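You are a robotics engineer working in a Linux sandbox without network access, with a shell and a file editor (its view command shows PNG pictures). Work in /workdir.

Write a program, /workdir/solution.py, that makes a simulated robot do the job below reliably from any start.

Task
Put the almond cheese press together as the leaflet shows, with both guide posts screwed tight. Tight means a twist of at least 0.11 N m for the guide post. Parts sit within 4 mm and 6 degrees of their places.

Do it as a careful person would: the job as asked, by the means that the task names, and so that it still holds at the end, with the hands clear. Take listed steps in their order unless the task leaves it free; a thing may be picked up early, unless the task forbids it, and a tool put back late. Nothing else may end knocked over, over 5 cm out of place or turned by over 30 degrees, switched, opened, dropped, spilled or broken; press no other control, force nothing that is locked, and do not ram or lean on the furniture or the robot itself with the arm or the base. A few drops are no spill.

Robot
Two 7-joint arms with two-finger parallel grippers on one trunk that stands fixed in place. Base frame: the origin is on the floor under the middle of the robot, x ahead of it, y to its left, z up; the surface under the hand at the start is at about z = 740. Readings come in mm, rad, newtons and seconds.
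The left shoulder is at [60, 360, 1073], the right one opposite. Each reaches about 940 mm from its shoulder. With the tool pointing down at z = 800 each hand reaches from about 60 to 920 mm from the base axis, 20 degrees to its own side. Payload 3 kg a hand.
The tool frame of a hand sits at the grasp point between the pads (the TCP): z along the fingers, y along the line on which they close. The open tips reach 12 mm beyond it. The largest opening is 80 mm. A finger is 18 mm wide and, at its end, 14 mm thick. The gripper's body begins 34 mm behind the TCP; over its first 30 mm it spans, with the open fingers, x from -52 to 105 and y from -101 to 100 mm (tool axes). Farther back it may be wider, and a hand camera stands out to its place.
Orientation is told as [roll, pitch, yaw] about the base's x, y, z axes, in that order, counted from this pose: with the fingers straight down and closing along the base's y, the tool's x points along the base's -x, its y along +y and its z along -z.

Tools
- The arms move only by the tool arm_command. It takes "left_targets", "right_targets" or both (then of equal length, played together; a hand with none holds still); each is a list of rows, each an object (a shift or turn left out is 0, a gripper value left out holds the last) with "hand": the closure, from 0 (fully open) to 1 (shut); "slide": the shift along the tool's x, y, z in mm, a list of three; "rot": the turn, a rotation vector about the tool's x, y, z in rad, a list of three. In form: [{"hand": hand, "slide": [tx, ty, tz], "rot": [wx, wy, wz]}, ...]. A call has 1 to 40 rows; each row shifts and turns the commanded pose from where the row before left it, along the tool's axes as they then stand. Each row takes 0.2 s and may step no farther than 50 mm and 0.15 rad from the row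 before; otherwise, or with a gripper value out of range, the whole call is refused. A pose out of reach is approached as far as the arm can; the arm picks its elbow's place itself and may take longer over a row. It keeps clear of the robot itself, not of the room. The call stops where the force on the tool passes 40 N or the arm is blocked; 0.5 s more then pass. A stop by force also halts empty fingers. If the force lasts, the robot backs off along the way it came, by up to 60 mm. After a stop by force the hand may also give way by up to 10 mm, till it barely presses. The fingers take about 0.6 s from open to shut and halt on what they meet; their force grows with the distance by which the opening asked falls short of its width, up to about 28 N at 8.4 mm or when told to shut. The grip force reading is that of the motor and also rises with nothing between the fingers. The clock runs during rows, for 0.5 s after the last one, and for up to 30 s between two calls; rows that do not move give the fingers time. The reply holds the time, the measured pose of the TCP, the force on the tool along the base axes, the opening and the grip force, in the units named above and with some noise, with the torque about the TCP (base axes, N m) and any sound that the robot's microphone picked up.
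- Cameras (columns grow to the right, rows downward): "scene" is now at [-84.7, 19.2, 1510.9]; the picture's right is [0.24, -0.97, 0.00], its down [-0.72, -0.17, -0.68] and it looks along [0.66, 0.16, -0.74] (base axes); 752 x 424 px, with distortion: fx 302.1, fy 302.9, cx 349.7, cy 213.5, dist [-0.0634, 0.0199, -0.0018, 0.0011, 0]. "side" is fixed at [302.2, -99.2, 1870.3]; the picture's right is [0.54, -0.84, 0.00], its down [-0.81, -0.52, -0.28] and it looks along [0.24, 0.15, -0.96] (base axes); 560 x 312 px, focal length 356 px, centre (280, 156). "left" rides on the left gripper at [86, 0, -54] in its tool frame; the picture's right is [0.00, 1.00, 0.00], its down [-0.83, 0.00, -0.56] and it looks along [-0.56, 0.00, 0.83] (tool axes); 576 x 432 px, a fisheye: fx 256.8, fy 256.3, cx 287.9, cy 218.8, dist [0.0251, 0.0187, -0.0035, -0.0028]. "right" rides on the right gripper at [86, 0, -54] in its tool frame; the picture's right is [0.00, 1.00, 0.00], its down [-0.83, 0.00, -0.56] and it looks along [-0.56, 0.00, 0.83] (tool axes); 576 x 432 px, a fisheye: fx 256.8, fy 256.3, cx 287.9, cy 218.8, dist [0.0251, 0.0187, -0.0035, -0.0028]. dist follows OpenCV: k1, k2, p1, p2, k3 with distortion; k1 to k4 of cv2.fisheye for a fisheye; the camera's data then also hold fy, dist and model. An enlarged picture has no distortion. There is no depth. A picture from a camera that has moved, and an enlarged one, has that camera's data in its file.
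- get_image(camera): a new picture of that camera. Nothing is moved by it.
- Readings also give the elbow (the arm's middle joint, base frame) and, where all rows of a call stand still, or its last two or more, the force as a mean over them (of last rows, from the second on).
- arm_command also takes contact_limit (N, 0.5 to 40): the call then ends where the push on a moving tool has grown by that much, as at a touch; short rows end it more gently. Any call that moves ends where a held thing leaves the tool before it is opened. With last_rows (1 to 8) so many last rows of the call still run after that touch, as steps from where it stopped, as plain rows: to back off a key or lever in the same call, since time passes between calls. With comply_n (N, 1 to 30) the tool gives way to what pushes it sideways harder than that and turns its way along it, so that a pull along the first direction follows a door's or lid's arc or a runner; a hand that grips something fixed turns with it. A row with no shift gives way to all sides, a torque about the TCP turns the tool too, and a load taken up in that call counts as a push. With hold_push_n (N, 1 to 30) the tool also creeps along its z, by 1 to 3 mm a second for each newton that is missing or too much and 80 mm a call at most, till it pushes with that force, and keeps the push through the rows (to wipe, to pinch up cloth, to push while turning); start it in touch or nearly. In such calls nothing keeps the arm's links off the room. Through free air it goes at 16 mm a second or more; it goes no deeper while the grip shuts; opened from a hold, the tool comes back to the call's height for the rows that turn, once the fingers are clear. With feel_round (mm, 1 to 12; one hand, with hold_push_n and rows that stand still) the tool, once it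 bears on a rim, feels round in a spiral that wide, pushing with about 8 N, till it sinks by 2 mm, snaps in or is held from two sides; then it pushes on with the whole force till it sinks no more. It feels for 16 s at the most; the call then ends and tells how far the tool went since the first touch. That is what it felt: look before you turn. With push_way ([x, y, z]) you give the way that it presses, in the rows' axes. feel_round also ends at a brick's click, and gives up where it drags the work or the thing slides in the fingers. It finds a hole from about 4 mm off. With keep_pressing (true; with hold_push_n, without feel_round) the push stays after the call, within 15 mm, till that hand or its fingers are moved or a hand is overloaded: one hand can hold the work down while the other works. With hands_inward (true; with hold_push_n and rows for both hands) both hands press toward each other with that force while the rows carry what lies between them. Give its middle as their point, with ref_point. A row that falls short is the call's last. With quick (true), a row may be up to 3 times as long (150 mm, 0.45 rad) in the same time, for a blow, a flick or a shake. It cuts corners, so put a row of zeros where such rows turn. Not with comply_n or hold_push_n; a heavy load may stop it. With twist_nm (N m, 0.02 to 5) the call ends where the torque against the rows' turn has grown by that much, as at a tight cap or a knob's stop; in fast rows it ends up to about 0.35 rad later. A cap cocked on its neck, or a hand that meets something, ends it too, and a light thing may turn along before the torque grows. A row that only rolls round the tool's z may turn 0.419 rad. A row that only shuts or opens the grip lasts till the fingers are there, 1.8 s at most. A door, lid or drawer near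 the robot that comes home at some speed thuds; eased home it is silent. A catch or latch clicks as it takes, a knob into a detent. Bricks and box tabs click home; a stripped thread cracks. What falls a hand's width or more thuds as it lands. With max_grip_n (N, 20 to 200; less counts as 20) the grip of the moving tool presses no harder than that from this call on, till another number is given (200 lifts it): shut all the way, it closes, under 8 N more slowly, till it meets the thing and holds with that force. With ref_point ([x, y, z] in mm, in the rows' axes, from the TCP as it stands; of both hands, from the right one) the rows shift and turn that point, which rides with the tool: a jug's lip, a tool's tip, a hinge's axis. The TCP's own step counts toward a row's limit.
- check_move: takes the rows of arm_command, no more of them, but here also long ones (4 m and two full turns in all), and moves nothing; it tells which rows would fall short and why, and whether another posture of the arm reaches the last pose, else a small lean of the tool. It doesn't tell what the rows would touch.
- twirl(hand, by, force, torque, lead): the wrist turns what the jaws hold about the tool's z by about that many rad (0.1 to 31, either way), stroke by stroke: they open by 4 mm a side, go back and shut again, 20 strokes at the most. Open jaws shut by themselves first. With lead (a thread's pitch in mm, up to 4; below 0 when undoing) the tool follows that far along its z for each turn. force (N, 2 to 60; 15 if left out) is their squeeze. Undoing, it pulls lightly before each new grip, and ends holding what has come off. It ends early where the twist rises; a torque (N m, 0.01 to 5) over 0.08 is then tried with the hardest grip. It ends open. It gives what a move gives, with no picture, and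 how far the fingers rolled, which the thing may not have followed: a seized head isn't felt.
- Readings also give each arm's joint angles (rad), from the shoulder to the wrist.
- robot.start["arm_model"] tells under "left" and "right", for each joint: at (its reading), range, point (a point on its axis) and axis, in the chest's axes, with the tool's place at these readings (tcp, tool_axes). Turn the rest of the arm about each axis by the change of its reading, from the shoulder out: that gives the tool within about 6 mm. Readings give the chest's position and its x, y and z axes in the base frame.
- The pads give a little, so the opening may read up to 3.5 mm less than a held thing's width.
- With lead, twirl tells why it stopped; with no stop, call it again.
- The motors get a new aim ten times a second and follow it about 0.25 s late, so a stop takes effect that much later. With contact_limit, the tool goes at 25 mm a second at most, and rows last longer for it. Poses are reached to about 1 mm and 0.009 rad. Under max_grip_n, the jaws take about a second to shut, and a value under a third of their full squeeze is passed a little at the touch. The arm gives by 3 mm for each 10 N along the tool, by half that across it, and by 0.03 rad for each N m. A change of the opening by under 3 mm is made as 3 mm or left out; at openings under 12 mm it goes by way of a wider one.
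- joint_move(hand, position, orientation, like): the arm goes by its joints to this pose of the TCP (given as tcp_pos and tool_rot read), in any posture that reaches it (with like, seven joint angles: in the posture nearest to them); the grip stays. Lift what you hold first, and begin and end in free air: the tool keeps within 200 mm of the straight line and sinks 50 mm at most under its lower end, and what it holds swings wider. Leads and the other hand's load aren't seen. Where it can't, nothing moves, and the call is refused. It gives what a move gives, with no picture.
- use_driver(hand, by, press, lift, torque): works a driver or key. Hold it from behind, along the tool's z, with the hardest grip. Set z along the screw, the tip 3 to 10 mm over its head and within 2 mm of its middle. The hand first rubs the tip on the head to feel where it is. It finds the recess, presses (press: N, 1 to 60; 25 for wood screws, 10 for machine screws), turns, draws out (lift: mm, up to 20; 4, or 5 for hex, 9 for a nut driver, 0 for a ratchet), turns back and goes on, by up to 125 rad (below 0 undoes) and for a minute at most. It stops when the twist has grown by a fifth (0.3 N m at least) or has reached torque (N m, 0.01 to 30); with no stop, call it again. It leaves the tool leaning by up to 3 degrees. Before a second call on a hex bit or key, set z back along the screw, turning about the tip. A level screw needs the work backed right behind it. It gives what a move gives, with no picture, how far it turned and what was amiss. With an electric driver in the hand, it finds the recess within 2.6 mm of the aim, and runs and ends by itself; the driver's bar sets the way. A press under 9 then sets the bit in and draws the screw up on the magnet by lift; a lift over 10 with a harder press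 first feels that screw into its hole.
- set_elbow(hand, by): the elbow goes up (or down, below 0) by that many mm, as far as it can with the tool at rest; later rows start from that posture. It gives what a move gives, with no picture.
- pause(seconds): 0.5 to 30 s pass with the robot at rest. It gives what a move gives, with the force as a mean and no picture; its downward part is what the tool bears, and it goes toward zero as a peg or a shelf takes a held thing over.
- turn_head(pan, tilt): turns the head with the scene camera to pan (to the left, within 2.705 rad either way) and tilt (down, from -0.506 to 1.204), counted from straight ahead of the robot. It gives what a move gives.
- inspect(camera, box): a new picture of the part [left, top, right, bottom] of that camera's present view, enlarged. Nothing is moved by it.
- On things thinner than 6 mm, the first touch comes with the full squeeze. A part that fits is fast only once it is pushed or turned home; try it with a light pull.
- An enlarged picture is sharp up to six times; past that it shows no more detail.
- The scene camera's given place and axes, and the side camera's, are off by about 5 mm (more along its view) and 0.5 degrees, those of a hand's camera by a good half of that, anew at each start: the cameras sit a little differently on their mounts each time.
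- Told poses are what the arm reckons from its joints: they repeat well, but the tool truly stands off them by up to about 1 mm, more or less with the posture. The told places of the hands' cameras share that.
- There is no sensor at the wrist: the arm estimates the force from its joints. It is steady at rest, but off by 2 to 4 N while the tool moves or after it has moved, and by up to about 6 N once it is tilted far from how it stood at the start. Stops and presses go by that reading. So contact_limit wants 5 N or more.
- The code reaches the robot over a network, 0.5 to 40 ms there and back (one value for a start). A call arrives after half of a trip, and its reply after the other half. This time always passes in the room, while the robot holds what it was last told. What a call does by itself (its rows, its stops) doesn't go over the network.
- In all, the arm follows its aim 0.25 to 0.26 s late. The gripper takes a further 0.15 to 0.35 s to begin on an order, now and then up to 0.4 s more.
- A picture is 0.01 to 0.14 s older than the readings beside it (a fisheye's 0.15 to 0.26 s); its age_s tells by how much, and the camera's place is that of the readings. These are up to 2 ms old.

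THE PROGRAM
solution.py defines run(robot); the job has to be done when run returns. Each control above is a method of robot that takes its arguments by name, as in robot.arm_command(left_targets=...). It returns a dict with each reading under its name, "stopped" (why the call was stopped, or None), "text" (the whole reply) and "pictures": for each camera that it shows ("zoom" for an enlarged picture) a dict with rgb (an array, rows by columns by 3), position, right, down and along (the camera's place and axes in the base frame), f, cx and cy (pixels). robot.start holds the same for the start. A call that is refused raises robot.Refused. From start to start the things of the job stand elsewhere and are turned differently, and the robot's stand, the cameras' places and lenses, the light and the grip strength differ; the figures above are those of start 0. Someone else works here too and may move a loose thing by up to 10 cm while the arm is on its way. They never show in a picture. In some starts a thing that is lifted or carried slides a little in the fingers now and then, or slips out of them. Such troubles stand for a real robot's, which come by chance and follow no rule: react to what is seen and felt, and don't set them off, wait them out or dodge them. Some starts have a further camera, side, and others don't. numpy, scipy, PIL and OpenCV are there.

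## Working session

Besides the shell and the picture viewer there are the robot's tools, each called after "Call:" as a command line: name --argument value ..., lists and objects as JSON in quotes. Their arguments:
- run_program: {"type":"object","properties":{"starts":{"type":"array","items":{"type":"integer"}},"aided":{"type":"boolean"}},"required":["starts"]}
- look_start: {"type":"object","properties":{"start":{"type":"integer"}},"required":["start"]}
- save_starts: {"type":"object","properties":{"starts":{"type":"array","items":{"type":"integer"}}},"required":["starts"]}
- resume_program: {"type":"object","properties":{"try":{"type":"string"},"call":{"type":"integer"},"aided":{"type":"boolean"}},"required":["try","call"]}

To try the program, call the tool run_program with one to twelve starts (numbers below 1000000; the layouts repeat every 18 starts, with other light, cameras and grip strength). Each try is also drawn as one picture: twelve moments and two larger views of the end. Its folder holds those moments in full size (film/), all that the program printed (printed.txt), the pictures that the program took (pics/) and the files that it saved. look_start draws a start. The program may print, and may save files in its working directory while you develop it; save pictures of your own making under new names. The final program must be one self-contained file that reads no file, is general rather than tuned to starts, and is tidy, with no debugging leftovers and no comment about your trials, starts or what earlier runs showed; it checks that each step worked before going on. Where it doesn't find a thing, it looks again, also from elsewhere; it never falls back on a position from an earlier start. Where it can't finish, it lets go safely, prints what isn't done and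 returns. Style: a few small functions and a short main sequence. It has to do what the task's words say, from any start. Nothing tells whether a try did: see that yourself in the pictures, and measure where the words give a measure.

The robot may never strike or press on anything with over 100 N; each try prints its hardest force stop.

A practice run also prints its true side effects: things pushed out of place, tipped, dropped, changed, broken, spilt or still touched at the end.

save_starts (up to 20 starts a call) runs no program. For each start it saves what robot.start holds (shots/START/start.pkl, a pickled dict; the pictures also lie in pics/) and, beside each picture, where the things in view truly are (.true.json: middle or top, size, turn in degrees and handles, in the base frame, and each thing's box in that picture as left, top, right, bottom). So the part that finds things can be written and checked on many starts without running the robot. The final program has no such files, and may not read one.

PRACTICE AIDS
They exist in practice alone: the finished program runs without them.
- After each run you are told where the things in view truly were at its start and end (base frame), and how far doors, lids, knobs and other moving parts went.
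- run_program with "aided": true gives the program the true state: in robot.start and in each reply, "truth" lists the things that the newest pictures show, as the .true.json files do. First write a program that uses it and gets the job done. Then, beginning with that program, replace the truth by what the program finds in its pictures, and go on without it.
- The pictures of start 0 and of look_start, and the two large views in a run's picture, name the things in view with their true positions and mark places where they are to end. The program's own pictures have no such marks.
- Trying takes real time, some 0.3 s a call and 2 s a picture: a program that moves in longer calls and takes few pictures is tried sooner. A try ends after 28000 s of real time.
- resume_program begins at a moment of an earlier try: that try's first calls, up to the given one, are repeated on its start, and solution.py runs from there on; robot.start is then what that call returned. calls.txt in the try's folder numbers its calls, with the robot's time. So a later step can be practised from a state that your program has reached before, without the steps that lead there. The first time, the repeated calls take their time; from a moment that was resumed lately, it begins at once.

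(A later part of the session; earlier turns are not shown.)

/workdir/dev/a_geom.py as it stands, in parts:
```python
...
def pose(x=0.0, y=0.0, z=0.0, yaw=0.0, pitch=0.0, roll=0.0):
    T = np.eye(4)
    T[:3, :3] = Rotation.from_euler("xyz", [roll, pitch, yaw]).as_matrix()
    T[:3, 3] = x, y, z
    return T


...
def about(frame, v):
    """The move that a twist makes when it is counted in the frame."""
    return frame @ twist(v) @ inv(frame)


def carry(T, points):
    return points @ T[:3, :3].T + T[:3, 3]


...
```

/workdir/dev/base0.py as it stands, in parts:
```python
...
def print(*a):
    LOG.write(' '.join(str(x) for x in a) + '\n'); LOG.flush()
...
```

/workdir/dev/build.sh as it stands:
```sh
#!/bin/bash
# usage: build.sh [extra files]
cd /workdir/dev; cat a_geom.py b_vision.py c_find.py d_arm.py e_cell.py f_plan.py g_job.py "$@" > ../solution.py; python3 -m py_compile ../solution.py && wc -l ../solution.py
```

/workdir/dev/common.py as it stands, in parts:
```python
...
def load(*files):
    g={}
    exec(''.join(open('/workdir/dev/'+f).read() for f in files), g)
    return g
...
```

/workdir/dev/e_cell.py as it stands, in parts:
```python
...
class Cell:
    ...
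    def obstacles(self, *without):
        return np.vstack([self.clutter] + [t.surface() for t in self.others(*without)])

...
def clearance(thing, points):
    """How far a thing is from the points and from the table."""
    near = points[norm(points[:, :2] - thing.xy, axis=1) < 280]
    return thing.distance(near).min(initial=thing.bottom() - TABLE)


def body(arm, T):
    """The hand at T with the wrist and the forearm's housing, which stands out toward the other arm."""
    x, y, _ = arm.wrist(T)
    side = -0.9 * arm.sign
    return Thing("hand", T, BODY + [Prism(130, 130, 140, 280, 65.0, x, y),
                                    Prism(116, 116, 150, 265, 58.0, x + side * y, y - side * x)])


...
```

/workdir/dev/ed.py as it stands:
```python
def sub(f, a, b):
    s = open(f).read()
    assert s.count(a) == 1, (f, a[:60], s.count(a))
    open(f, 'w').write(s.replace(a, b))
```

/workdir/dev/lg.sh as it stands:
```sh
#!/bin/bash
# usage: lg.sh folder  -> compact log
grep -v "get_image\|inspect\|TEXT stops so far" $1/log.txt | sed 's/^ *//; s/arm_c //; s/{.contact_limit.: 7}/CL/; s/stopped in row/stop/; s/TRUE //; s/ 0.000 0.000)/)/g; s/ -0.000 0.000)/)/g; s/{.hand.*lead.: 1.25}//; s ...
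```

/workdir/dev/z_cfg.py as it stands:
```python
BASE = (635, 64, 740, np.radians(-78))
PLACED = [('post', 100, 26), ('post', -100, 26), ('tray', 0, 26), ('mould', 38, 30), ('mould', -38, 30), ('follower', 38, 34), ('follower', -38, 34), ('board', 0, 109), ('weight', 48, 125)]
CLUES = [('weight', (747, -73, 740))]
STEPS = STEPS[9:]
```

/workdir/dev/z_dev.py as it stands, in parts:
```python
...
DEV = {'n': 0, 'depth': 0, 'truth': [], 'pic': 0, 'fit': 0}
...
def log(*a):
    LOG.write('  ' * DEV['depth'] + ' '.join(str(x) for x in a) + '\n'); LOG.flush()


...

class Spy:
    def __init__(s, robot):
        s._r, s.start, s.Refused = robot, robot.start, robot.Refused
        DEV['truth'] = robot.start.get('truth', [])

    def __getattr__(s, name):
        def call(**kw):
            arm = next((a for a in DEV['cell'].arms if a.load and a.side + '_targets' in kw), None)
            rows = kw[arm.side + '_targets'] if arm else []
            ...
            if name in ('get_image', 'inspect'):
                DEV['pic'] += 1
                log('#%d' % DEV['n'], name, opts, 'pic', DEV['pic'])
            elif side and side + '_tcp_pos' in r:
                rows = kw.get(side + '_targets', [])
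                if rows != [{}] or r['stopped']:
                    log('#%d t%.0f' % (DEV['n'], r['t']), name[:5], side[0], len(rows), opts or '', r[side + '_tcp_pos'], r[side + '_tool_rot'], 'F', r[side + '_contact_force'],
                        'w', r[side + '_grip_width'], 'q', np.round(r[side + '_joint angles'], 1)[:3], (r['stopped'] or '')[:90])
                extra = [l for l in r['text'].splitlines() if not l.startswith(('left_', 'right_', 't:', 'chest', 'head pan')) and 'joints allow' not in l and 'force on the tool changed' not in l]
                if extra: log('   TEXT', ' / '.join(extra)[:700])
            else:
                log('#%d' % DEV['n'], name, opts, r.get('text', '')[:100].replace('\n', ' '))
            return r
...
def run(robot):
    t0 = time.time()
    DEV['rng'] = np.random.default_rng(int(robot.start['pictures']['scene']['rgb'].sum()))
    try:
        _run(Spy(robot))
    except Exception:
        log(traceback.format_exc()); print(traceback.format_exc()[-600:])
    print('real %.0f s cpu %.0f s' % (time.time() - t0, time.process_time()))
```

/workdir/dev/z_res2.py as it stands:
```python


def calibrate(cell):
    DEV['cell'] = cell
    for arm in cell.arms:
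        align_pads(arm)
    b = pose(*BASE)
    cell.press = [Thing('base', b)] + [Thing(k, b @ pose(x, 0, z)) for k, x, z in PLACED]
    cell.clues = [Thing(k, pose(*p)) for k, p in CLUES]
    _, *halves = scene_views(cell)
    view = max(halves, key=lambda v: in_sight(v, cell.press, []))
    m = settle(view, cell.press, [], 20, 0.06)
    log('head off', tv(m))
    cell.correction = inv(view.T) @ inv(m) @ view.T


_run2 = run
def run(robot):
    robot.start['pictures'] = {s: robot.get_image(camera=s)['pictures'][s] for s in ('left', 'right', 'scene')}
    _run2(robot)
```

```bash
cd /workdir/dev; ./lg.sh ../runs/033_start216 220 | tail -50
```

```text
#1 t844 l 1  [330.5, 709.9, 1100.6] [0.003, 0.002, 0.607] F [-0.2, 1.1, -0.7] w 79.6 q [-0.4 -0.4 -0.5] 
fit1 pads(330.5 712.0 1105.7 | 0.607 0.002 0.003) d [-0.43 0.29 0.58 | 0.0000 -0.0000 -0.0000] q 0.75 like 0.54 
#4 t846 r 1  [329.6, -709.1, 1099.0] [0.003, -0.004, -0.599] F [0.8, 0.1, 0.1] w 80.0 q [-0.3 -0.4 -0.5] 
fit2 pads(332.7 -710.2 1095.0 | -0.599 -0.004 0.003) d [-1.15 -0.53 0.77 | -0.0000 0.0000 0.0000] q 0.75 like 0.54 
fit3 base(648.5 70.2 740.6 | -1.370) d [0.58 -1.17 0.57 | 0.0000 0.0000 -0.0090] q 0.61 like 0.63 [635.0, 64.0] z[740.0, 779.0] yaw -78.0 tilt 0 err [13.48  6.19]
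head off [12.93 11.90 0.00 | 0.0000 0.0000 -0.0090]
> survey 
> find_press   
fit4 base(635.0 63.6 740.6 | -1.364) d [0.38 -0.10 0.64 | 0.0000 0.0000 -0.0022] q 0.60 like 0.63 [635.0, 64.0] z[740.0, 779.0] yaw -78.0 tilt 0 err [-0.02 -0.4 ]
fit5 base(634.5 63.7 740.8 | -1.363) d [0.23 -0.54 0.79 | 0.0000 0.0000 -0.0014] q 0.66 like 0.63 [635.0, 64.0] z[740.0, 779.0] yaw -78.0 tilt 0 err [-0.48 -0.34]
fit6 base(635.1 63.3 740.6 | -1.364) d [-0.01 -1.37 0.56 | 0.0000 0.0000 -0.0006] q 0.61 like 0.63 [635.0, 64.0] z[740.0, 779.0] yaw -78.0 tilt 0 err [ 0.14 -0.67]
> hunt  weight
#13 t863 r 19  [609.9, -130.8, 1080.1] [0.0, 0.003, 0.396] F [0.6, -0.7, 0.2] w 80.0 q [0.3 0.1 0.1] 
#16 t866 r 12  [679.2, 60.5, 990.6] [-0.009, -0.002, -1.108] F [1.1, -0.9, 0.8] w 80.0 q [ 0.6  0.7 -0. ] 
#19 t869 r 7  [604.0, -28.9, 1038.6] [0.01, -0.002, -0.302] F [-0.3, 1.2, -0.9] w 80.0 q [0.5 0.3 0.1] 
#22 t872 r 6  [608.2, -130.3, 989.9] [0.0, 0.0, 0.398] F [0.4, -0.6, 0.9] w 80.0 q [0.3 0.2 0.1] 
#25 t874 r 6  [678.2, -206.6, 1040.6] [0.004, -0.002, 1.096] F [0.0, -0.5, -0.5] w 80.0 q [0.1 0.3 0.1] 
#28 t877 r 7  [794.6, -215.1, 989.6] [0.005, 0.005, 1.899] F [0.0, 0.4, 0.4] w 80.0 q [0.1 0.7 0.2] 
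LOCATE hunt007 weight [747. -73.] 10s ('weight(749.2 -72.3 740.0 | 2.479)', 'mid', array([749.16, -72.29, 755.5 ]), 'tilt 0', array([0.69, 0.23, 0.17, 0.59, 0.77, 0.77])) [([644.0, 17.0, 880.0], 0, [865.0, 896.0]), ([747
base(635.1 63.3 740.0 | -1.364) [635.0, 64.0] z[740.0, 779.0] yaw -78.0 tilt 0 err [ 0.14 -0.67]
post(655.7 -34.5 766.0 | -1.364) [655.0, -34.0] z[766.0, 935.0] yaw -120.0 tilt 0 err [ 0.66 -0.54]
post(614.6 161.2 766.0 | -1.364) [615.0, 162.0] z[766.0, 935.0] yaw -90.0 tilt 0 err [-0.38 -0.8 ]
tray(635.1 63.3 766.0 | -1.364) [636.0, 63.0] z[766.0, 790.0] yaw -78.0 tilt 0 err [-0.86  0.33]
mould(642.9 26.1 770.0 | -1.364) [645.0, 26.0] z[770.0, 825.0] yaw 38.0 tilt 0 err [-2.06  0.14]
mould(627.3 100.5 770.0 | -1.364) [628.0, 99.0] z[770.0, 825.0] yaw -14.0 tilt 0 err [-0.66  1.52]
follower(642.9 26.1 774.0 | -1.364) [645.0, 25.0] z[774.0, 849.0] yaw 103.0 tilt 0 err [-2.06  1.14]
follower(627.3 100.5 774.0 | -1.364) [629.0, 99.0] z[774.0, 849.0] yaw -126.0 tilt 0 err [-1.66  1.52]
board(635.1 63.3 849.0 | -1.364) [635.0, 64.0] z[849.0, 891.0] yaw -78.0 tilt 0 err [ 0.14 -0.67]
weight(645.0 16.3 865.0 | -1.364) [644.0, 17.0] z[865.0, 896.0] yaw -99.0 tilt 0 err [ 0.99 -0.65]
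leaflet(841.3 143.1 742.0 | -1.554 0.000 1.047) 
bar(449.9 147.1 740.0 | 1.240) [454.0, 147.0] z[740.0, 756.0] yaw -109.0 tilt 0 err [-4.12  0.13]
stand(623.1 370.6 740.0 | 1.588) 
weight(749.2 -72.3 740.0 | 2.479) [747.0, -73.0] z[740.0, 771.0] yaw 169.0 tilt 0 err [2.16 0.71]
> withdraw 
#31 t892 r 20  [329.9, -710.0, 1098.1] [0.003, 0.003, -0.6] F [0.9, 0.9, -0.5] w 80.0 q [-0.6 -0.4 -0.3] 
```

```bash
cd /workdir/dev; cat >> z_res2.py <<'E'


_prepare = prepare
def prepare(cell, kind, x, later=False):
    return None if later else _prepare(cell, kind, x)
E
./build.sh z_dev.py z_res2.py z_cfg.py
```

```text
1668 ../solution.py
```

Call:
resume_program --try "030_start216" --call 458 --aided true

```text
start 216: the program ran to its end; ended at 970 s after 107 calls; force stops 0; side effects: none; picture: runs/034_start216/film.png
truly, at the start (base frame, mm): press base middle [638.0, 63.0, 759.0], turned -77.0 degrees; drip tray middle [464.0, 455.0, 752.0], turned -114.0 degrees; cheese mould middle [604.0, -254.0, 767.0], turned -11.0 degrees; follower middle [527.0, -139.0, 777.0], turned 106.0 degrees; iron weight middle [752.0, -122.0, 755.0], turned -111.0 degrees; cheese mould middle [738.0, -231.0, 767.0], turned 41.0 degrees; follower middle [457.0, -13.0, 777.0], turned -167.0 degrees; iron weight middle [863.0, -240.0, 755.0], turned 145.0 degrees; pressing board middle [771.0, 67.0, 761.0], turned -88.0 degrees; tie bar middle [454.0, 147.0, 748.0], turned -109.0 degrees; guide post middle [626.0, 397.0, 838.0], turned -89.0 degrees; guide post middle [626.0, 333.0, 838.0], turned -89.0 degrees; peg block middle [626.0, 365.0, 754.0], turned -89.0 degrees
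truly, at the end (base frame, mm): press base middle [635.0, 64.0, 759.0], turned -78.0 degrees; drip tray middle [636.0, 63.0, 778.0], turned -78.0 degrees; cheese mould middle [628.0, 99.0, 797.0], turned -14.0 degrees; follower middle [645.0, 25.0, 811.0], turned 103.0 degrees; iron weight middle [644.0, 18.0, 880.0], turned -99.0 degrees; cheese mould middle [645.0, 26.0, 797.0], turned 38.0 degrees; follower middle [629.0, 99.0, 811.0], turned -127.0 degrees; iron weight middle [626.0, 112.0, 880.0], turned 90.0 degrees; pressing board middle [635.0, 64.0, 870.0], turned -79.0 degrees; tie bar middle [635.0, 64.0, 924.0], turned -79.0 degrees; guide post middle [655.0, -34.0, 851.0], turned -120.0 degrees; guide post middle [615.0, 162.0, 851.0], turned -90.0 degrees; teal stick lid middle [550.0, 630.0, 804.0], turned 0.0 degrees; yellow stick lid middle [593.0, 630.0, 804.0], turned 0.0 degrees; pink stick lid middle [636.0, 630.0, 804.0], turned 0.0 degrees
The press is together.
real 121 s cpu 27 s
```

```bash
cd /workdir/dev; grep -c leant ../runs/034_start216/log.txt; python3 - <<'E'
from ed import sub
sub('z_dev.py','''                extra = [l for l''','''                forearm(s.start, side, r)
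                extra = [l for l''')
sub('z_dev.py','''class Spy:''','''def forearm(start, side, r):
    cell = DEV.get('cell')
    if not cell or not cell.press or 'arm_model' not in start: return
    m, M, P, A = start['arm_model'][side], np.eye(4), [], []
    for q, at, p, a in zip(r[side + '_joint angles'], m['at'], m['point'], m['axis']):
        P.append(carry(M, np.array(p)) + [0, 0, 1073]); A.append(M[:3, :3] @ a)
        M = M @ about(pose(*p), np.r_[0, 0, 0, np.array(a) * (q - at)])
    W, E, a = P[5], P[3], A[5] * (1 if side == 'right' else -1)
    arm = cell.arms[side == 'right']
    pts = cell.obstacles(arm.load)
    def cap(p, q, rad):
        t = np.clip((pts - p) @ (q - p) / ((q - p) @ (q - p)), 0, 1)
        return (norm(pts - p - t[:, None] * (q - p), axis=1) - rad).min()
    d = min(cap(W - 10 * a, W + 85 * a, 52), cap(W + 85 * a, W + 70 * a - 200 * A[4], 48), cap(W - 200 * A[4], E, 60))
    T = pose(*r[side + '_tcp_pos'], *r[side + '_tool_rot'][::-1])
    s = body(arm, T).solids[-1]
    off = norm(carry(T, np.array([s.x, s.y, 207])) - W - 79 * a)
    if d < 40: log('FOREARM gap %.0f model gap %.0f off %.0f' % (d, clearance(body(arm, T), pts), off))
    DEV['off'] = max(DEV.get('off', 0), off * (T[2, 3] < 860))


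class Spy:''')
sub('z_dev.py','''    print('real %.0f s cpu''','''    log('worst housing offset %.0f' % DEV.get('off', 0))
    print('real %.0f s cpu''')
E
: > z_cfg.py; ./build.sh z_dev.py z_cfg.py; python3 -c "
import pickle
s=pickle.load(open('/workdir/shots/0/start.pkl','rb')); print(s['arm_model']['left'])"
```

```text
0
1662 ../solution.py
{'at': [0.03718, -0.06999, 0.03211, 2.13454, 0.00192, 1.07739, 0.06754], 'range': [[-2.86234, 2.86234], [-1.72788, 1.72788], [-2.86234, 2.86234], [0.10472, 3.03687], [-2.86234, 2.86234], [-0.57596, 3.12414], [-3.64774, 2.07694]], 'point': [[60.0, 360.0, 0.0], [60.0, 360.0, 0.0], [37.9, 360.8, 315.2], [120.0, 355.1, 321.0], [496.4, 329.3, 211.6], [496.4, 329.3, 211.6], [584.1, 323.3, 104.6]], 'axis': [[0.0, 0.0, -1.0], [0.0372, 0.9993, 0.0], [0.0698, -0.0026, -0.9976], [0.0691, 0.9976, 0.0022], [-0.8785, 0.0598, 0.474], [0.0682, 0.9977, 0.0005], [0.0003, -0.0006, 1.0]], 'slides': [False, False, False, False, False, False, False], 'tcp': [584.1, 323.4, 4.6], 'tool_axes': [[-1.0, 0.0008, 0.0003], [0.0008, 1.0, 0.0006], [-0.0003, 0.0006, -1.0]]}
```

```bash
cd /workdir/dev; python3 - <<'E'
from ed import sub
sub('z_dev.py','''    arm = cell.arms[side == 'right']
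''','''    A[4] = A[4] * (1 if side == 'right' else -1)
    arm = cell.arms[side == 'right']
''')
E
./build.sh z_dev.py z_cfg.py
```

```text
1663 ../solution.py
```

Call:
run_program --starts '[222,221,200,216,125,126,127,128,129,130,131,132]' --aided true

```text
start 222: the program ran to its end; ended at 986 s after 523 calls; force stops 0; side effects: none; picture: runs/035_start222/film.png
truly, at the start (base frame, mm): press base middle [716.0, 55.0, 759.0], turned -89.0 degrees; drip tray middle [480.0, 116.0, 752.0], turned 91.0 degrees; cheese mould middle [679.0, -167.0, 767.0], turned -158.0 degrees; follower middle [899.0, -308.0, 777.0], turned 0.0 degrees; iron weight middle [801.0, -187.0, 755.0], turned -118.0 degrees; cheese mould middle [475.0, -114.0, 767.0], turned -1.0 degrees; follower middle [674.0, -348.0, 777.0], turned 6.0 degrees; iron weight middle [778.0, -314.0, 755.0], turned 120.0 degrees; pressing board middle [823.0, 50.0, 761.0], turned -90.0 degrees; tie bar middle [576.0, 73.0, 748.0], turned -97.0 degrees; guide post middle [743.0, 311.0, 838.0], turned -71.0 degrees; guide post middle [763.0, 251.0, 838.0], turned -71.0 degrees; peg block middle [753.0, 281.0, 754.0], turned -71.0 degrees
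truly, at the end (base frame, mm): press base middle [712.0, 56.0, 759.0], turned -90.0 degrees; drip tray middle [713.0, 57.0, 778.0], turned 90.0 degrees; cheese mould middle [712.0, 96.0, 797.0], turned -173.0 degrees; follower middle [713.0, 96.0, 811.0], turned 30.0 degrees; iron weight middle [713.0, 10.0, 880.0], turned -87.0 degrees; cheese mould middle [713.0, 18.0, 797.0], turned -16.0 degrees; follower middle [712.0, 18.0, 811.0], turned 22.0 degrees; iron weight middle [712.0, 105.0, 880.0], turned 120.0 degrees; pressing board middle [712.0, 58.0, 870.0], turned -90.0 degrees; tie bar middle [713.0, 57.0, 924.0], turned -90.0 degrees; guide post middle [713.0, -44.0, 851.0], turned -103.0 degrees; guide post middle [712.0, 156.0, 851.0], turned -71.0 degrees; teal stick lid middle [600.0, 580.0, 804.0], turned 0.0 degrees; yellow stick lid middle [643.0, 580.0, 804.0], turned 0.0 degrees
The press is together.
real 1032 s cpu 65 s

start 221: the program ran to its end; ended at 903 s after 515 calls; force stops 0; side effects: none; picture: runs/035_start221/film.png
truly, at the start (base frame, mm): press base middle [649.0, 36.0, 759.0], turned -88.0 degrees; drip tray middle [563.0, 334.0, 752.0], turned 104.0 degrees; cheese mould middle [419.0, -1.0, 767.0], turned -36.0 degrees; follower middle [425.0, -86.0, 777.0], turned -2.0 degrees; iron weight middle [618.0, -144.0, 755.0], turned 50.0 degrees; cheese mould middle [495.0, -197.0, 767.0], turned -31.0 degrees; follower middle [647.0, -358.0, 777.0], turned -137.0 degrees; iron weight middle [773.0, -248.0, 755.0], turned -49.0 degrees; pressing board middle [766.0, -15.0, 761.0], turned -89.0 degrees; tie bar middle [527.0, 47.0, 748.0], turned -93.0 degrees; guide post middle [765.0, 324.0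, 838.0], turned -103.0 degrees; guide post middle [750.0, 261.0, 838.0], turned -103.0 degrees; peg block middle [758.0, 292.0, 754.0], turned -103.0 degrees; carrying knob middle [633.0, 480.0, 792.0], turned -90.0 degrees; yellow stick lid middle [593.0, 580.0, 804.0], turned 0.0 degrees; teal stick lid middle [550.0, 580.0, 804.0], turned 0.0 degrees
truly, at the end (base frame, mm): press base middle [642.0, 36.0, 759.0], turned -91.0 degrees; drip tray middle [642.0, 36.0, 778.0], turned 89.0 degrees; cheese mould middle [643.0, -1.0, 797.0], turned -82.0 degrees; follower middle [642.0, 73.0, 811.0], turned 27.0 degrees; iron weight middle [642.0, 83.0, 880.0], turned -86.0 degrees; cheese mould middle [642.0, 74.0, 797.0], turned -2.0 degrees; follower middle [643.0, -1.0, 811.0], turned -123.0 degrees; iron weight middle [642.0, -14.0, 880.0], turned -20.0 degrees; pressing board middle [642.0, 35.0, 870.0], turned 89.0 degrees; tie bar middle [642.0, 37.0, 924.0], turned -91.0 degrees; guide post middle [640.0, -64.0, 851.0], turned -133.0 degrees; guide post middle [644.0, 136.0, 851.0], turned -104.0 degrees; teal stick lid middle [550.0, 580.0, 804.0], turned 0.0 degrees; yellow stick lid middle [593.0, 580.0, 804.0], turned 0.0 degrees; pink stick lid middle [636.0, 580.0, 804.0], turned 0.0 degrees
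The press is together.
real 971 s cpu 66 s

start 200: the program ran to its end; ended at 939 s after 506 calls; force stops 0; side effects: none; picture: runs/035_start200/film.png
truly, at the start (base frame, mm): press base middle [696.0, 92.0, 759.0], turned -87.0 degrees; drip tray middle [613.0, 336.0, 752.0], turned 91.0 degrees; cheese mould middle [545.0, 104.0, 767.0], turned -144.0 degrees; follower middle [552.0, -264.0, 777.0], turned 117.0 degrees; iron weight middle [830.0, -104.0, 755.0], turned -99.0 degrees; cheese mould middle [722.0, -126.0, 767.0], turned -141.0 degrees; follower middle [606.0, -141.0, 777.0], turned -95.0 degrees; iron weight middle [763.0, -220.0, 755.0], turned -128.0 degrees; pressing board middle [831.0, 122.0, 761.0], turned -92.0 degrees; tie bar middle [475.0, -74.0, 748.0], turned 112.0 degrees; guide post middle [755.0, 355.0, 838.0], turned -58.0 degrees; guide post middle [789.0, 301.0, 838.0], turned -58.0 degrees; peg block middle [772.0, 328.0, 754.0], turned -58.0 degrees; cheese press leaflet middle [977.0, 109.0, 873.0], turned -89.0 degrees
truly, at the end (base frame, mm): press base middle [693.0, 93.0, 759.0], turned -87.0 degrees; drip tray middle [693.0, 94.0, 778.0], turned 93.0 degrees; cheese mould middle [695.0, 56.0, 797.0], turned -171.0 degrees; follower middle [695.0, 55.0, 811.0], turned 120.0 degrees; iron weight middle [697.0, 46.0, 880.0], turned 173.0 degrees; cheese mould middle [691.0, 131.0, 797.0], turned -153.0 degrees; follower middle [689.0, 131.0, 811.0], turned -62.0 degrees; iron weight middle [692.0, 142.0, 880.0], turned -140.0 degrees; pressing board middle [694.0, 94.0, 870.0], turned 93.0 degrees; tie bar middle [693.0, 94.0, 924.0], turned 93.0 degrees; guide post middle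 [699.0, -7.0, 851.0], turned -84.0 degrees; guide post middle [688.0, 193.0, 851.0], turned -71.0 degrees; teal stick lid middle [600.0, 630.0, 804.0], turned 0.0 degrees; yellow stick lid middle [643.0, 630.0, 804.0], turned 0.0 degrees
The press is together.
real 989 s cpu 67 s

start 216: the program ran to its end; ended at 965 s after 537 calls; force stops 0; side effects: none; picture: runs/035_start216/film.png
truly, at the start (base frame, mm): press base middle [638.0, 63.0, 759.0], turned -77.0 degrees; drip tray middle [464.0, 455.0, 752.0], turned -114.0 degrees; cheese mould middle [604.0, -254.0, 767.0], turned -11.0 degrees; follower middle [527.0, -139.0, 777.0], turned 106.0 degrees; iron weight middle [752.0, -122.0, 755.0], turned -111.0 degrees; cheese mould middle [738.0, -231.0, 767.0], turned 41.0 degrees; follower middle [457.0, -13.0, 777.0], turned -167.0 degrees; iron weight middle [863.0, -240.0, 755.0], turned 145.0 degrees; pressing board middle [771.0, 67.0, 761.0], turned -88.0 degrees; tie bar middle [454.0, 147.0, 748.0], turned -109.0 degrees; guide post middle [626.0, 397.0, 838.0], turned -89.0 degrees; guide post middle [626.0, 333.0, 838.0], turned -89.0 degrees; peg block middle [626.0, 365.0, 754.0], turned -89.0 degrees
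truly, at the end (base frame, mm): press base middle [636.0, 62.0, 759.0], turned -79.0 degrees; drip tray middle [637.0, 62.0, 778.0], turned -78.0 degrees; cheese mould middle [629.0, 98.0, 797.0], turned -14.0 degrees; follower middle [645.0, 24.0, 811.0], turned 96.0 degrees; iron weight middle [646.0, 15.0, 880.0], turned 51.0 degrees; cheese mould middle [644.0, 24.0, 797.0], turned 38.0 degrees; follower middle [629.0, 98.0, 811.0], turned -127.0 degrees; iron weight middle [627.0, 110.0, 880.0], turned -170.0 degrees; pressing board middle [636.0, 62.0, 870.0], turned -79.0 degrees; tie bar middle [636.0, 62.0, 924.0], turned -78.0 degrees; guide post middle [656.0, -36.0, 851.0], turned -121.0 degrees; guide post middle [616.0, 160.0, 851.0], turned -90.0 degrees; teal stick lid middle [550.0, 630.0, 804.0], turned 0.0 degrees; yellow stick lid middle [593.0, 630.0, 804.0], turned 0.0 degrees; pink stick lid middle [636.0, 630.0, 804.0], turned 0.0 degrees
Setback: the fingers did not close on the follower.
The press is together.
real 1020 s cpu 85 s

start 125: the program ran to its end; ended at 958 s after 541 calls; force stops 0; side effects: none; picture: runs/035_start125/film.png
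truly, at the start (base frame, mm): press base middle [658.0, 163.0, 759.0], turned -92.0 degrees; drip tray middle [459.0, 384.0, 752.0], turned -122.0 degrees; cheese mould middle [702.0, -114.0, 767.0], turned -178.0 degrees; follower middle [665.0, -31.0, 777.0], turned 145.0 degrees; iron weight middle [640.0, -219.0, 755.0], turned 101.0 degrees; cheese mould middle [510.0, -27.0, 767.0], turned -25.0 degrees; follower middle [524.0, -154.0, 777.0], turned 4.0 degrees; iron weight middle [821.0, -127.0, 755.0], turned -38.0 degrees; pressing board middle [773.0, 150.0, 761.0], turned -90.0 degrees; tie bar middle [422.0, 161.0, 748.0], turned 31.0 degrees; guide post middle [638.0, 457.0, 838.0], turned -82.0 degrees; guide post middle [648.0, 393.0, 838.0], turned -82.0 degrees; peg block middle [643.0, 425.0, 754.0], turned -82.0 degrees
truly, at the end (base frame, mm): press base middle [657.0, 162.0, 759.0], turned -93.0 degrees; drip tray middle [657.0, 161.0, 778.0], turned -93.0 degrees; cheese mould middle [658.0, 199.0, 797.0], turned -104.0 degrees; follower middle [658.0, 199.0, 811.0], turned 53.0 degrees; iron weight middle [660.0, 210.0, 880.0], turned -141.0 degrees; cheese mould middle [655.0, 123.0, 797.0], turned 17.0 degrees; follower middle [656.0, 123.0, 811.0], turned -13.0 degrees; iron weight middle [655.0, 114.0, 880.0], turned 20.0 degrees; pressing board middle [657.0, 162.0, 870.0], turned -93.0 degrees; tie bar middle [657.0, 162.0, 924.0], turned 87.0 degrees; guide post middle [652.0, 62.0, 851.0], turned -121.0 degrees; guide post middle [661.0, 262.0, 851.0], turned -78.0 degrees; teal stick lid middle [551.0, 680.0, 804.0], turned 0.0 degrees; yellow stick lid middle [593.0, 680.0, 804.0], turned 0.0 degrees; pink stick lid middle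 [636.0, 680.0, 804.0], turned 0.0 degrees; carrying knob middle [633.0, 580.0, 792.0], turned -90.0 degrees
Setback: the board is not where it was.
The press is together.
real 1033 s cpu 87 s

start 126: the program ran to its end; ended at 985 s after 541 calls; force stops 0; side effects: none; picture: runs/035_start126/film.png
truly, at the start (base frame, mm): press base middle [638.0, 63.0, 759.0], turned -77.0 degrees; drip tray middle [464.0, 455.0, 752.0], turned -114.0 degrees; cheese mould middle [604.0, -254.0, 767.0], turned -11.0 degrees; follower middle [527.0, -139.0, 777.0], turned 106.0 degrees; iron weight middle [752.0, -122.0, 755.0], turned -111.0 degrees; cheese mould middle [738.0, -231.0, 767.0], turned 41.0 degrees; follower middle [457.0, -13.0, 777.0], turned -167.0 degrees; iron weight middle [863.0, -240.0, 755.0], turned 145.0 degrees; pressing board middle [771.0, 67.0, 761.0], turned -88.0 degrees; tie bar middle [454.0, 147.0, 748.0], turned -109.0 degrees; guide post middle [626.0, 397.0, 838.0], turned -89.0 degrees; guide post middle [626.0, 333.0, 838.0], turned -89.0 degrees; peg block middle [626.0, 365.0, 754.0], turned -89.0 degrees; carrying knob middle [633.0, 530.0, 792.0], turned -90.0 degrees; yellow stick lid middle [593.0, 630.0, 804.0], turned 0.0 degrees; teal stick lid middle [550.0, 630.0, 804.0], turned 0.0 degrees
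truly, at the end (base frame, mm): press base middle [636.0, 62.0, 759.0], turned -79.0 degrees; drip tray middle [636.0, 61.0, 778.0], turned -79.0 degrees; cheese mould middle [629.0, 98.0, 797.0], turned -9.0 degrees; follower middle [642.0, 23.0, 811.0], turned 103.0 degrees; iron weight middle [645.0, 15.0, 880.0], turned 51.0 degrees; cheese mould middle [643.0, 24.0, 797.0], turned 52.0 degrees; follower middle [629.0, 98.0, 811.0], turned -128.0 degrees; iron weight middle [627.0, 109.0, 880.0], turned -173.0 degrees; pressing board middle [636.0, 62.0, 870.0], turned -79.0 degrees; tie bar middle [636.0, 62.0, 924.0], turned -79.0 degrees; guide post middle [655.0, -36.0, 851.0], turned -121.0 degrees; guide post middle [617.0, 160.0, 851.0], turned -94.0 degrees; teal stick lid middle [550.0, 630.0, 804.0], turned 0.0 degrees; yellow stick lid middle [593.0, 630.0, 804.0], turned 0.0 degrees; pink stick lid middle [636.0, 630.0, 804.0], turned 0.0 degrees
Setback: the fingers did not close on the mould.
The press is together.
real 1037 s cpu 81 s

start 127: the program ran to its end; ended at 1061 s after 589 calls; force stops 0; side effects: none; picture: runs/035_start127/film.png
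truly, at the start (base frame, mm): press base middle [654.0, 126.0, 759.0], turned -85.0 degrees; drip tray middle [449.0, 379.0, 752.0], turned 0.0 degrees; cheese mould middle [438.0, -95.0, 767.0], turned 32.0 degrees; follower middle [926.0, -193.0, 777.0], turned -93.0 degrees; iron weight middle [490.0, 7.0, 755.0], turned 155.0 degrees; cheese mould middle [606.0, -78.0, 767.0], turned -162.0 degrees; follower middle [701.0, -225.0, 777.0], turned 148.0 degrees; iron weight middle [719.0, -67.0, 755.0], turned 102.0 degrees; pressing board middle [774.0, 147.0, 761.0], turned -90.0 degrees; tie bar middle [479.0, 175.0, 748.0], turned -59.0 degrees; guide post middle [685.0, 429.0, 838.0], turned -80.0 degrees; guide post middle [696.0, 366.0, 838.0], turned -80.0 degrees; peg block middle [690.0, 397.0, 754.0], turned -80.0 degrees; carrying knob middle [633.0, 580.0, 792.0], turned -90.0 degrees; cheese press leaflet middle [920.0, 140.0, 873.0], turned -89.0 degrees
truly, at the end (base frame, mm): press base middle [653.0, 125.0, 759.0], turned -85.0 degrees; drip tray middle [653.0, 125.0, 778.0], turned -85.0 degrees; cheese mould middle [649.0, 163.0, 797.0], turned 66.0 degrees; follower middle [655.0, 86.0, 811.0], turned -13.0 degrees; iron weight middle [649.0, 172.0, 880.0], turned 160.0 degrees; cheese mould middle [655.0, 87.0, 797.0], turned -127.0 degrees; follower middle [650.0, 163.0, 811.0], turned 138.0 degrees; iron weight middle [657.0, 77.0, 880.0], turned 121.0 degrees; pressing board middle [653.0, 125.0, 870.0], turned -85.0 degrees; tie bar middle [653.0, 125.0, 924.0], turned -85.0 degrees; guide post middle [662.0, 25.0, 851.0], turned -111.0 degrees; guide post middle [645.0, 225.0, 851.0], turned -84.0 degrees; teal stick lid middle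 [550.0, 680.0, 804.0], turned 0.0 degrees; yellow stick lid middle [593.0, 680.0, 804.0], turned 0.0 degrees; pink stick lid middle [636.0, 680.0, 804.0], turned 0.0 degrees; carrying knob middle [633.0, 580.0, 792.0], turned -90.0 degrees
Setback: the left hand was stopped: stopped in row 5 (left hand): the held thing left the tool; the commanded pose is now the measured one.
The press is together.
real 1125 s cpu 96 s

start 128: the program ran to its end; ended at 922 s after 509 calls; force stops 0; side effects: none; picture: runs/035_start128/film.png
truly, at the start (base frame, mm): press base middle [696.0, 92.0, 759.0], turned -87.0 degrees; drip tray middle [613.0, 336.0, 752.0], turned 91.0 degrees; cheese mould middle [545.0, 104.0, 767.0], turned -144.0 degrees; follower middle [552.0, -264.0, 777.0], turned 117.0 degrees; iron weight middle [830.0, -104.0, 755.0], turned -99.0 degrees; cheese mould middle [722.0, -126.0, 767.0], turned -141.0 degrees; follower middle [606.0, -141.0, 777.0], turned -95.0 degrees; iron weight middle [763.0, -220.0, 755.0], turned -128.0 degrees; pressing board middle [831.0, 122.0, 761.0], turned -92.0 degrees; tie bar middle [475.0, -74.0, 748.0], turned 112.0 degrees; guide post middle [755.0, 355.0, 838.0], turned -58.0 degrees; guide post middle [789.0, 301.0, 838.0], turned -58.0 degrees; peg block middle [772.0, 328.0, 754.0], turned -58.0 degrees
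truly, at the end (base frame, mm): press base middle [694.0, 92.0, 759.0], turned -87.0 degrees; drip tray middle [695.0, 91.0, 778.0], turned 93.0 degrees; cheese mould middle [697.0, 53.0, 797.0], turned -171.0 degrees; follower middle [697.0, 53.0, 811.0], turned 119.0 degrees; iron weight middle [698.0, 44.0, 880.0], turned 174.0 degrees; cheese mould middle [693.0, 128.0, 797.0], turned -154.0 degrees; follower middle [692.0, 128.0, 811.0], turned -62.0 degrees; iron weight middle [693.0, 140.0, 880.0], turned -141.0 degrees; pressing board middle [695.0, 92.0, 870.0], turned 93.0 degrees; tie bar middle [695.0, 92.0, 924.0], turned 92.0 degrees; guide post middle [699.0, -8.0, 851.0], turned -86.0 degrees; guide post middle [690.0, 192.0, 851.0], turned -72.0 degrees; teal stick lid middle [600.0, 630.0, 804.0], turned 0.0 degrees; yellow stick lid middle [643.0, 630.0, 804.0], turned 0.0 degrees
The press is together.
real 984 s cpu 66 s

start 129: the program ran to its end; ended at 982 s after 578 calls; force stops 0; side effects: none; picture: runs/035_start129/film.png
truly, at the start (base frame, mm): press base middle [663.0, 57.0, 759.0], turned -87.0 degrees; drip tray middle [568.0, 300.0, 752.0], turned -10.0 degrees; cheese mould middle [437.0, -118.0, 767.0], turned -42.0 degrees; follower middle [460.0, 73.0, 777.0], turned -166.0 degrees; iron weight middle [554.0, -297.0, 755.0], turned -86.0 degrees; cheese mould middle [592.0, -162.0, 767.0], turned 83.0 degrees; follower middle [885.0, -248.0, 777.0], turned 155.0 degrees; iron weight middle [738.0, -182.0, 755.0], turned -160.0 degrees; pressing board middle [774.0, 55.0, 761.0], turned -87.0 degrees; tie bar middle [544.0, 18.0, 748.0], turned 90.0 degrees; guide post middle [750.0, 329.0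, 838.0], turned -81.0 degrees; guide post middle [761.0, 266.0, 838.0], turned -81.0 degrees; carrying knob middle [633.0, 480.0, 792.0], turned -90.0 degrees; peg block middle [755.0, 297.0, 754.0], turned -81.0 degrees; teal stick lid middle [550.0, 580.0, 804.0], turned 0.0 degrees; yellow stick lid middle [593.0, 580.0, 804.0], turned 0.0 degrees
truly, at the end (base frame, mm): press base middle [663.0, 56.0, 759.0], turned -88.0 degrees; drip tray middle [663.0, 55.0, 778.0], turned -87.0 degrees; cheese mould middle [661.0, 93.0, 797.0], turned -9.0 degrees; follower middle [660.0, 94.0, 811.0], turned -149.0 degrees; iron weight middle [665.0, 9.0, 880.0], turned -39.0 degrees; cheese mould middle [665.0, 17.0, 797.0], turned 89.0 degrees; follower middle [665.0, 17.0, 811.0], turned 97.0 degrees; iron weight middle [661.0, 104.0, 880.0], turned 82.0 degrees; pressing board middle [663.0, 56.0, 870.0], turned 93.0 degrees; tie bar middle [662.0, 56.0, 924.0], turned 93.0 degrees; guide post middle [667.0, -44.0, 851.0], turned -100.0 degrees; guide post middle [658.0, 156.0, 851.0], turned -89.0 degrees; teal stick lid middle [550.0, 580.0, 804.0], turned 0.0 degrees; yellow stick lid middle [593.0, 580.0, 804.0], turned 0.0 degrees; pink stick lid middle [636.0, 580.0, 804.0], turned 0.0 degrees
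Setback: the fingers did not close on the mould.
The press is together.
real 1074 s cpu 84 s

start 130: the program ran to its end; ended at 871 s after 504 calls; force stops 0; side effects: none; picture: runs/035_start130/film.png
truly, at the start (base frame, mm): press base middle [665.0, 174.0, 759.0], turned -95.0 degrees; drip tray middle [474.0, 454.0, 752.0], turned -64.0 degrees; cheese mould middle [619.0, -160.0, 767.0], turned -107.0 degrees; follower middle [766.0, -208.0, 777.0], turned 34.0 degrees; iron weight middle [438.0, 6.0, 755.0], turned -90.0 degrees; cheese mould middle [617.0, -9.0, 767.0], turned 100.0 degrees; follower middle [520.0, -24.0, 777.0], turned -43.0 degrees; iron weight middle [764.0, -60.0, 755.0], turned 62.0 degrees; pressing board middle [773.0, 150.0, 761.0], turned -90.0 degrees; tie bar middle [446.0, 147.0, 748.0], turned -17.0 degrees; guide post middle [696.0, 452.0, 838.0], turned -91.0 degrees; guide post middle [695.0, 388.0, 838.0], turned -91.0 degrees; peg block middle [696.0, 420.0, 754.0], turned -91.0 degrees; carrying knob middle [633.0, 580.0, 792.0], turned -90.0 degrees
truly, at the end (base frame, mm): press base middle [665.0, 175.0, 759.0], turned -95.0 degrees; drip tray middle [666.0, 176.0, 778.0], turned -95.0 degrees; cheese mould middle [669.0, 214.0, 797.0], turned -67.0 degrees; follower middle [662.0, 139.0, 811.0], turned 88.0 degrees; iron weight middle [672.0, 224.0, 880.0], turned -96.0 degrees; cheese mould middle [663.0, 139.0, 797.0], turned -160.0 degrees; follower middle [669.0, 213.0, 811.0], turned -19.0 degrees; iron weight middle [663.0, 128.0, 880.0], turned 87.0 degrees; pressing board middle [667.0, 176.0, 870.0], turned 85.0 degrees; tie bar middle [665.0, 176.0, 924.0],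 turned -95.0 degrees; guide post middle [656.0, 76.0, 851.0], turned -124.0 degrees; guide post middle [675.0, 275.0, 851.0], turned -80.0 degrees; teal stick lid middle [550.0, 680.0, 804.0], turned 0.0 degrees; yellow stick lid middle [593.0, 680.0, 804.0], turned 0.0 degrees; pink stick lid middle [636.0, 680.0, 804.0], turned 0.0 degrees; carrying knob middle [633.0, 580.0, 792.0], turned -90.0 degrees
The press is together.
real 956 s cpu 69 s

start 131: the program ran to its end; ended at 1119 s after 622 calls; force stops 0; side effects: none; picture: runs/035_start131/film.png
truly, at the start (base frame, mm): press base middle [649.0, 36.0, 759.0], turned -88.0 degrees; drip tray middle [563.0, 334.0, 752.0], turned 104.0 degrees; cheese mould middle [419.0, -1.0, 767.0], turned -36.0 degrees; follower middle [425.0, -86.0, 777.0], turned -2.0 degrees; iron weight middle [618.0, -144.0, 755.0], turned 50.0 degrees; cheese mould middle [495.0, -197.0, 767.0], turned -31.0 degrees; follower middle [647.0, -358.0, 777.0], turned -137.0 degrees; iron weight middle [773.0, -248.0, 755.0], turned -49.0 degrees; pressing board middle [766.0, -15.0, 761.0], turned -89.0 degrees; tie bar middle [527.0, 47.0, 748.0], turned -93.0 degrees; guide post middle [765.0, 324.0, 838.0], turned -103.0 degrees; guide post middle [750.0, 261.0, 838.0], turned -103.0 degrees; carrying knob middle [633.0, 480.0, 792.0], turned -90.0 degrees; peg block middle [758.0, 292.0, 754.0], turned -103.0 degrees; yellow stick lid middle [593.0, 580.0, 804.0], turned 0.0 degrees; teal stick lid middle [550.0, 580.0, 804.0], turned 0.0 degrees
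truly, at the end (base frame, mm): press base middle [647.0, 36.0, 759.0], turned -88.0 degrees; drip tray middle [648.0, 37.0, 778.0], turned 92.0 degrees; cheese mould middle [649.0, -1.0, 797.0], turned -79.0 degrees; follower middle [645.0, 74.0, 811.0], turned 31.0 degrees; iron weight middle [645.0, 85.0, 880.0], turned 38.0 degrees; cheese mould middle [646.0, 75.0, 797.0], turned 2.0 degrees; follower middle [648.0, -1.0, 811.0], turned -121.0 degrees; iron weight middle [648.0, -12.0, 880.0], turned -16.0 degrees; pressing board middle [647.0, 36.0, 870.0], turned 92.0 degrees; tie bar middle [647.0, 35.0, 924.0], turned -88.0 degrees; guide post middle [650.0, -64.0, 851.0], turned -145.0 degrees; guide post middle [643.0, 136.0, 851.0], turned -101.0 degrees; teal stick lid middle [550.0, 580.0, 804.0], turned 0.0 degrees; yellow stick lid middle [593.0, 580.0, 804.0], turned 0.0 degrees; pink stick lid middle [636.0, 580.0, 804.0], turned 0.0 degrees
Setback: the bar did not come up.
Setback: the right hand was stopped: stopped in row 9 (right hand): the held thing left the tool; the commanded pose is now the measured one.
The press is together.
real 1195 s cpu 102 s

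start 132: the program ran to its end; ended at 960 s after 537 calls; force stops 0; side effects: none; picture: runs/035_start132/film.png
truly, at the start (base frame, mm): press base middle [716.0, 55.0, 759.0], turned -89.0 degrees; drip tray middle [480.0, 116.0, 752.0], turned 91.0 degrees; cheese mould middle [679.0, -167.0, 767.0], turned -158.0 degrees; follower middle [899.0, -308.0, 777.0], turned 0.0 degrees; iron weight middle [801.0, -187.0, 755.0], turned -118.0 degrees; cheese mould middle [475.0, -114.0, 767.0], turned -1.0 degrees; follower middle [674.0, -348.0, 777.0], turned 6.0 degrees; iron weight middle [778.0, -314.0, 755.0], turned 120.0 degrees; pressing board middle [823.0, 50.0, 761.0], turned -90.0 degrees; tie bar middle [576.0, 73.0, 748.0], turned -97.0 degrees; guide post middle [743.0, 311.0, 838.0], turned -71.0 degrees; guide post middle [763.0, 251.0, 838.0], turned -71.0 degrees; peg block middle [753.0, 281.0, 754.0], turned -71.0 degrees; carrying knob middle [683.0, 480.0, 792.0], turned -90.0 degrees
truly, at the end (base frame, mm): press base middle [713.0, 57.0, 759.0], turned -89.0 degrees; drip tray middle [713.0, 57.0, 778.0], turned 91.0 degrees; cheese mould middle [712.0, 95.0, 797.0], turned -172.0 degrees; follower middle [714.0, 19.0, 811.0], turned -30.0 degrees; iron weight middle [714.0, 10.0, 880.0], turned -86.0 degrees; cheese mould middle [714.0, 19.0, 797.0], turned -15.0 degrees; follower middle [712.0, 95.0, 811.0], turned 8.0 degrees; iron weight middle [711.0, 106.0, 880.0], turned 121.0 degrees; pressing board middle [712.0, 58.0, 870.0], turned -89.0 degrees; tie bar middle [712.0, 56.0, 924.0], turned -89.0 degrees; guide post middle [715.0, -43.0, 851.0], turned -90.0 degrees; guide post middle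 [710.0, 157.0, 851.0], turned -71.0 degrees; teal stick lid middle [600.0, 580.0, 804.0], turned 0.0 degrees; yellow stick lid middle [643.0, 580.0, 804.0], turned 0.0 degrees
The press is together.
real 1044 s cpu 66 s
```

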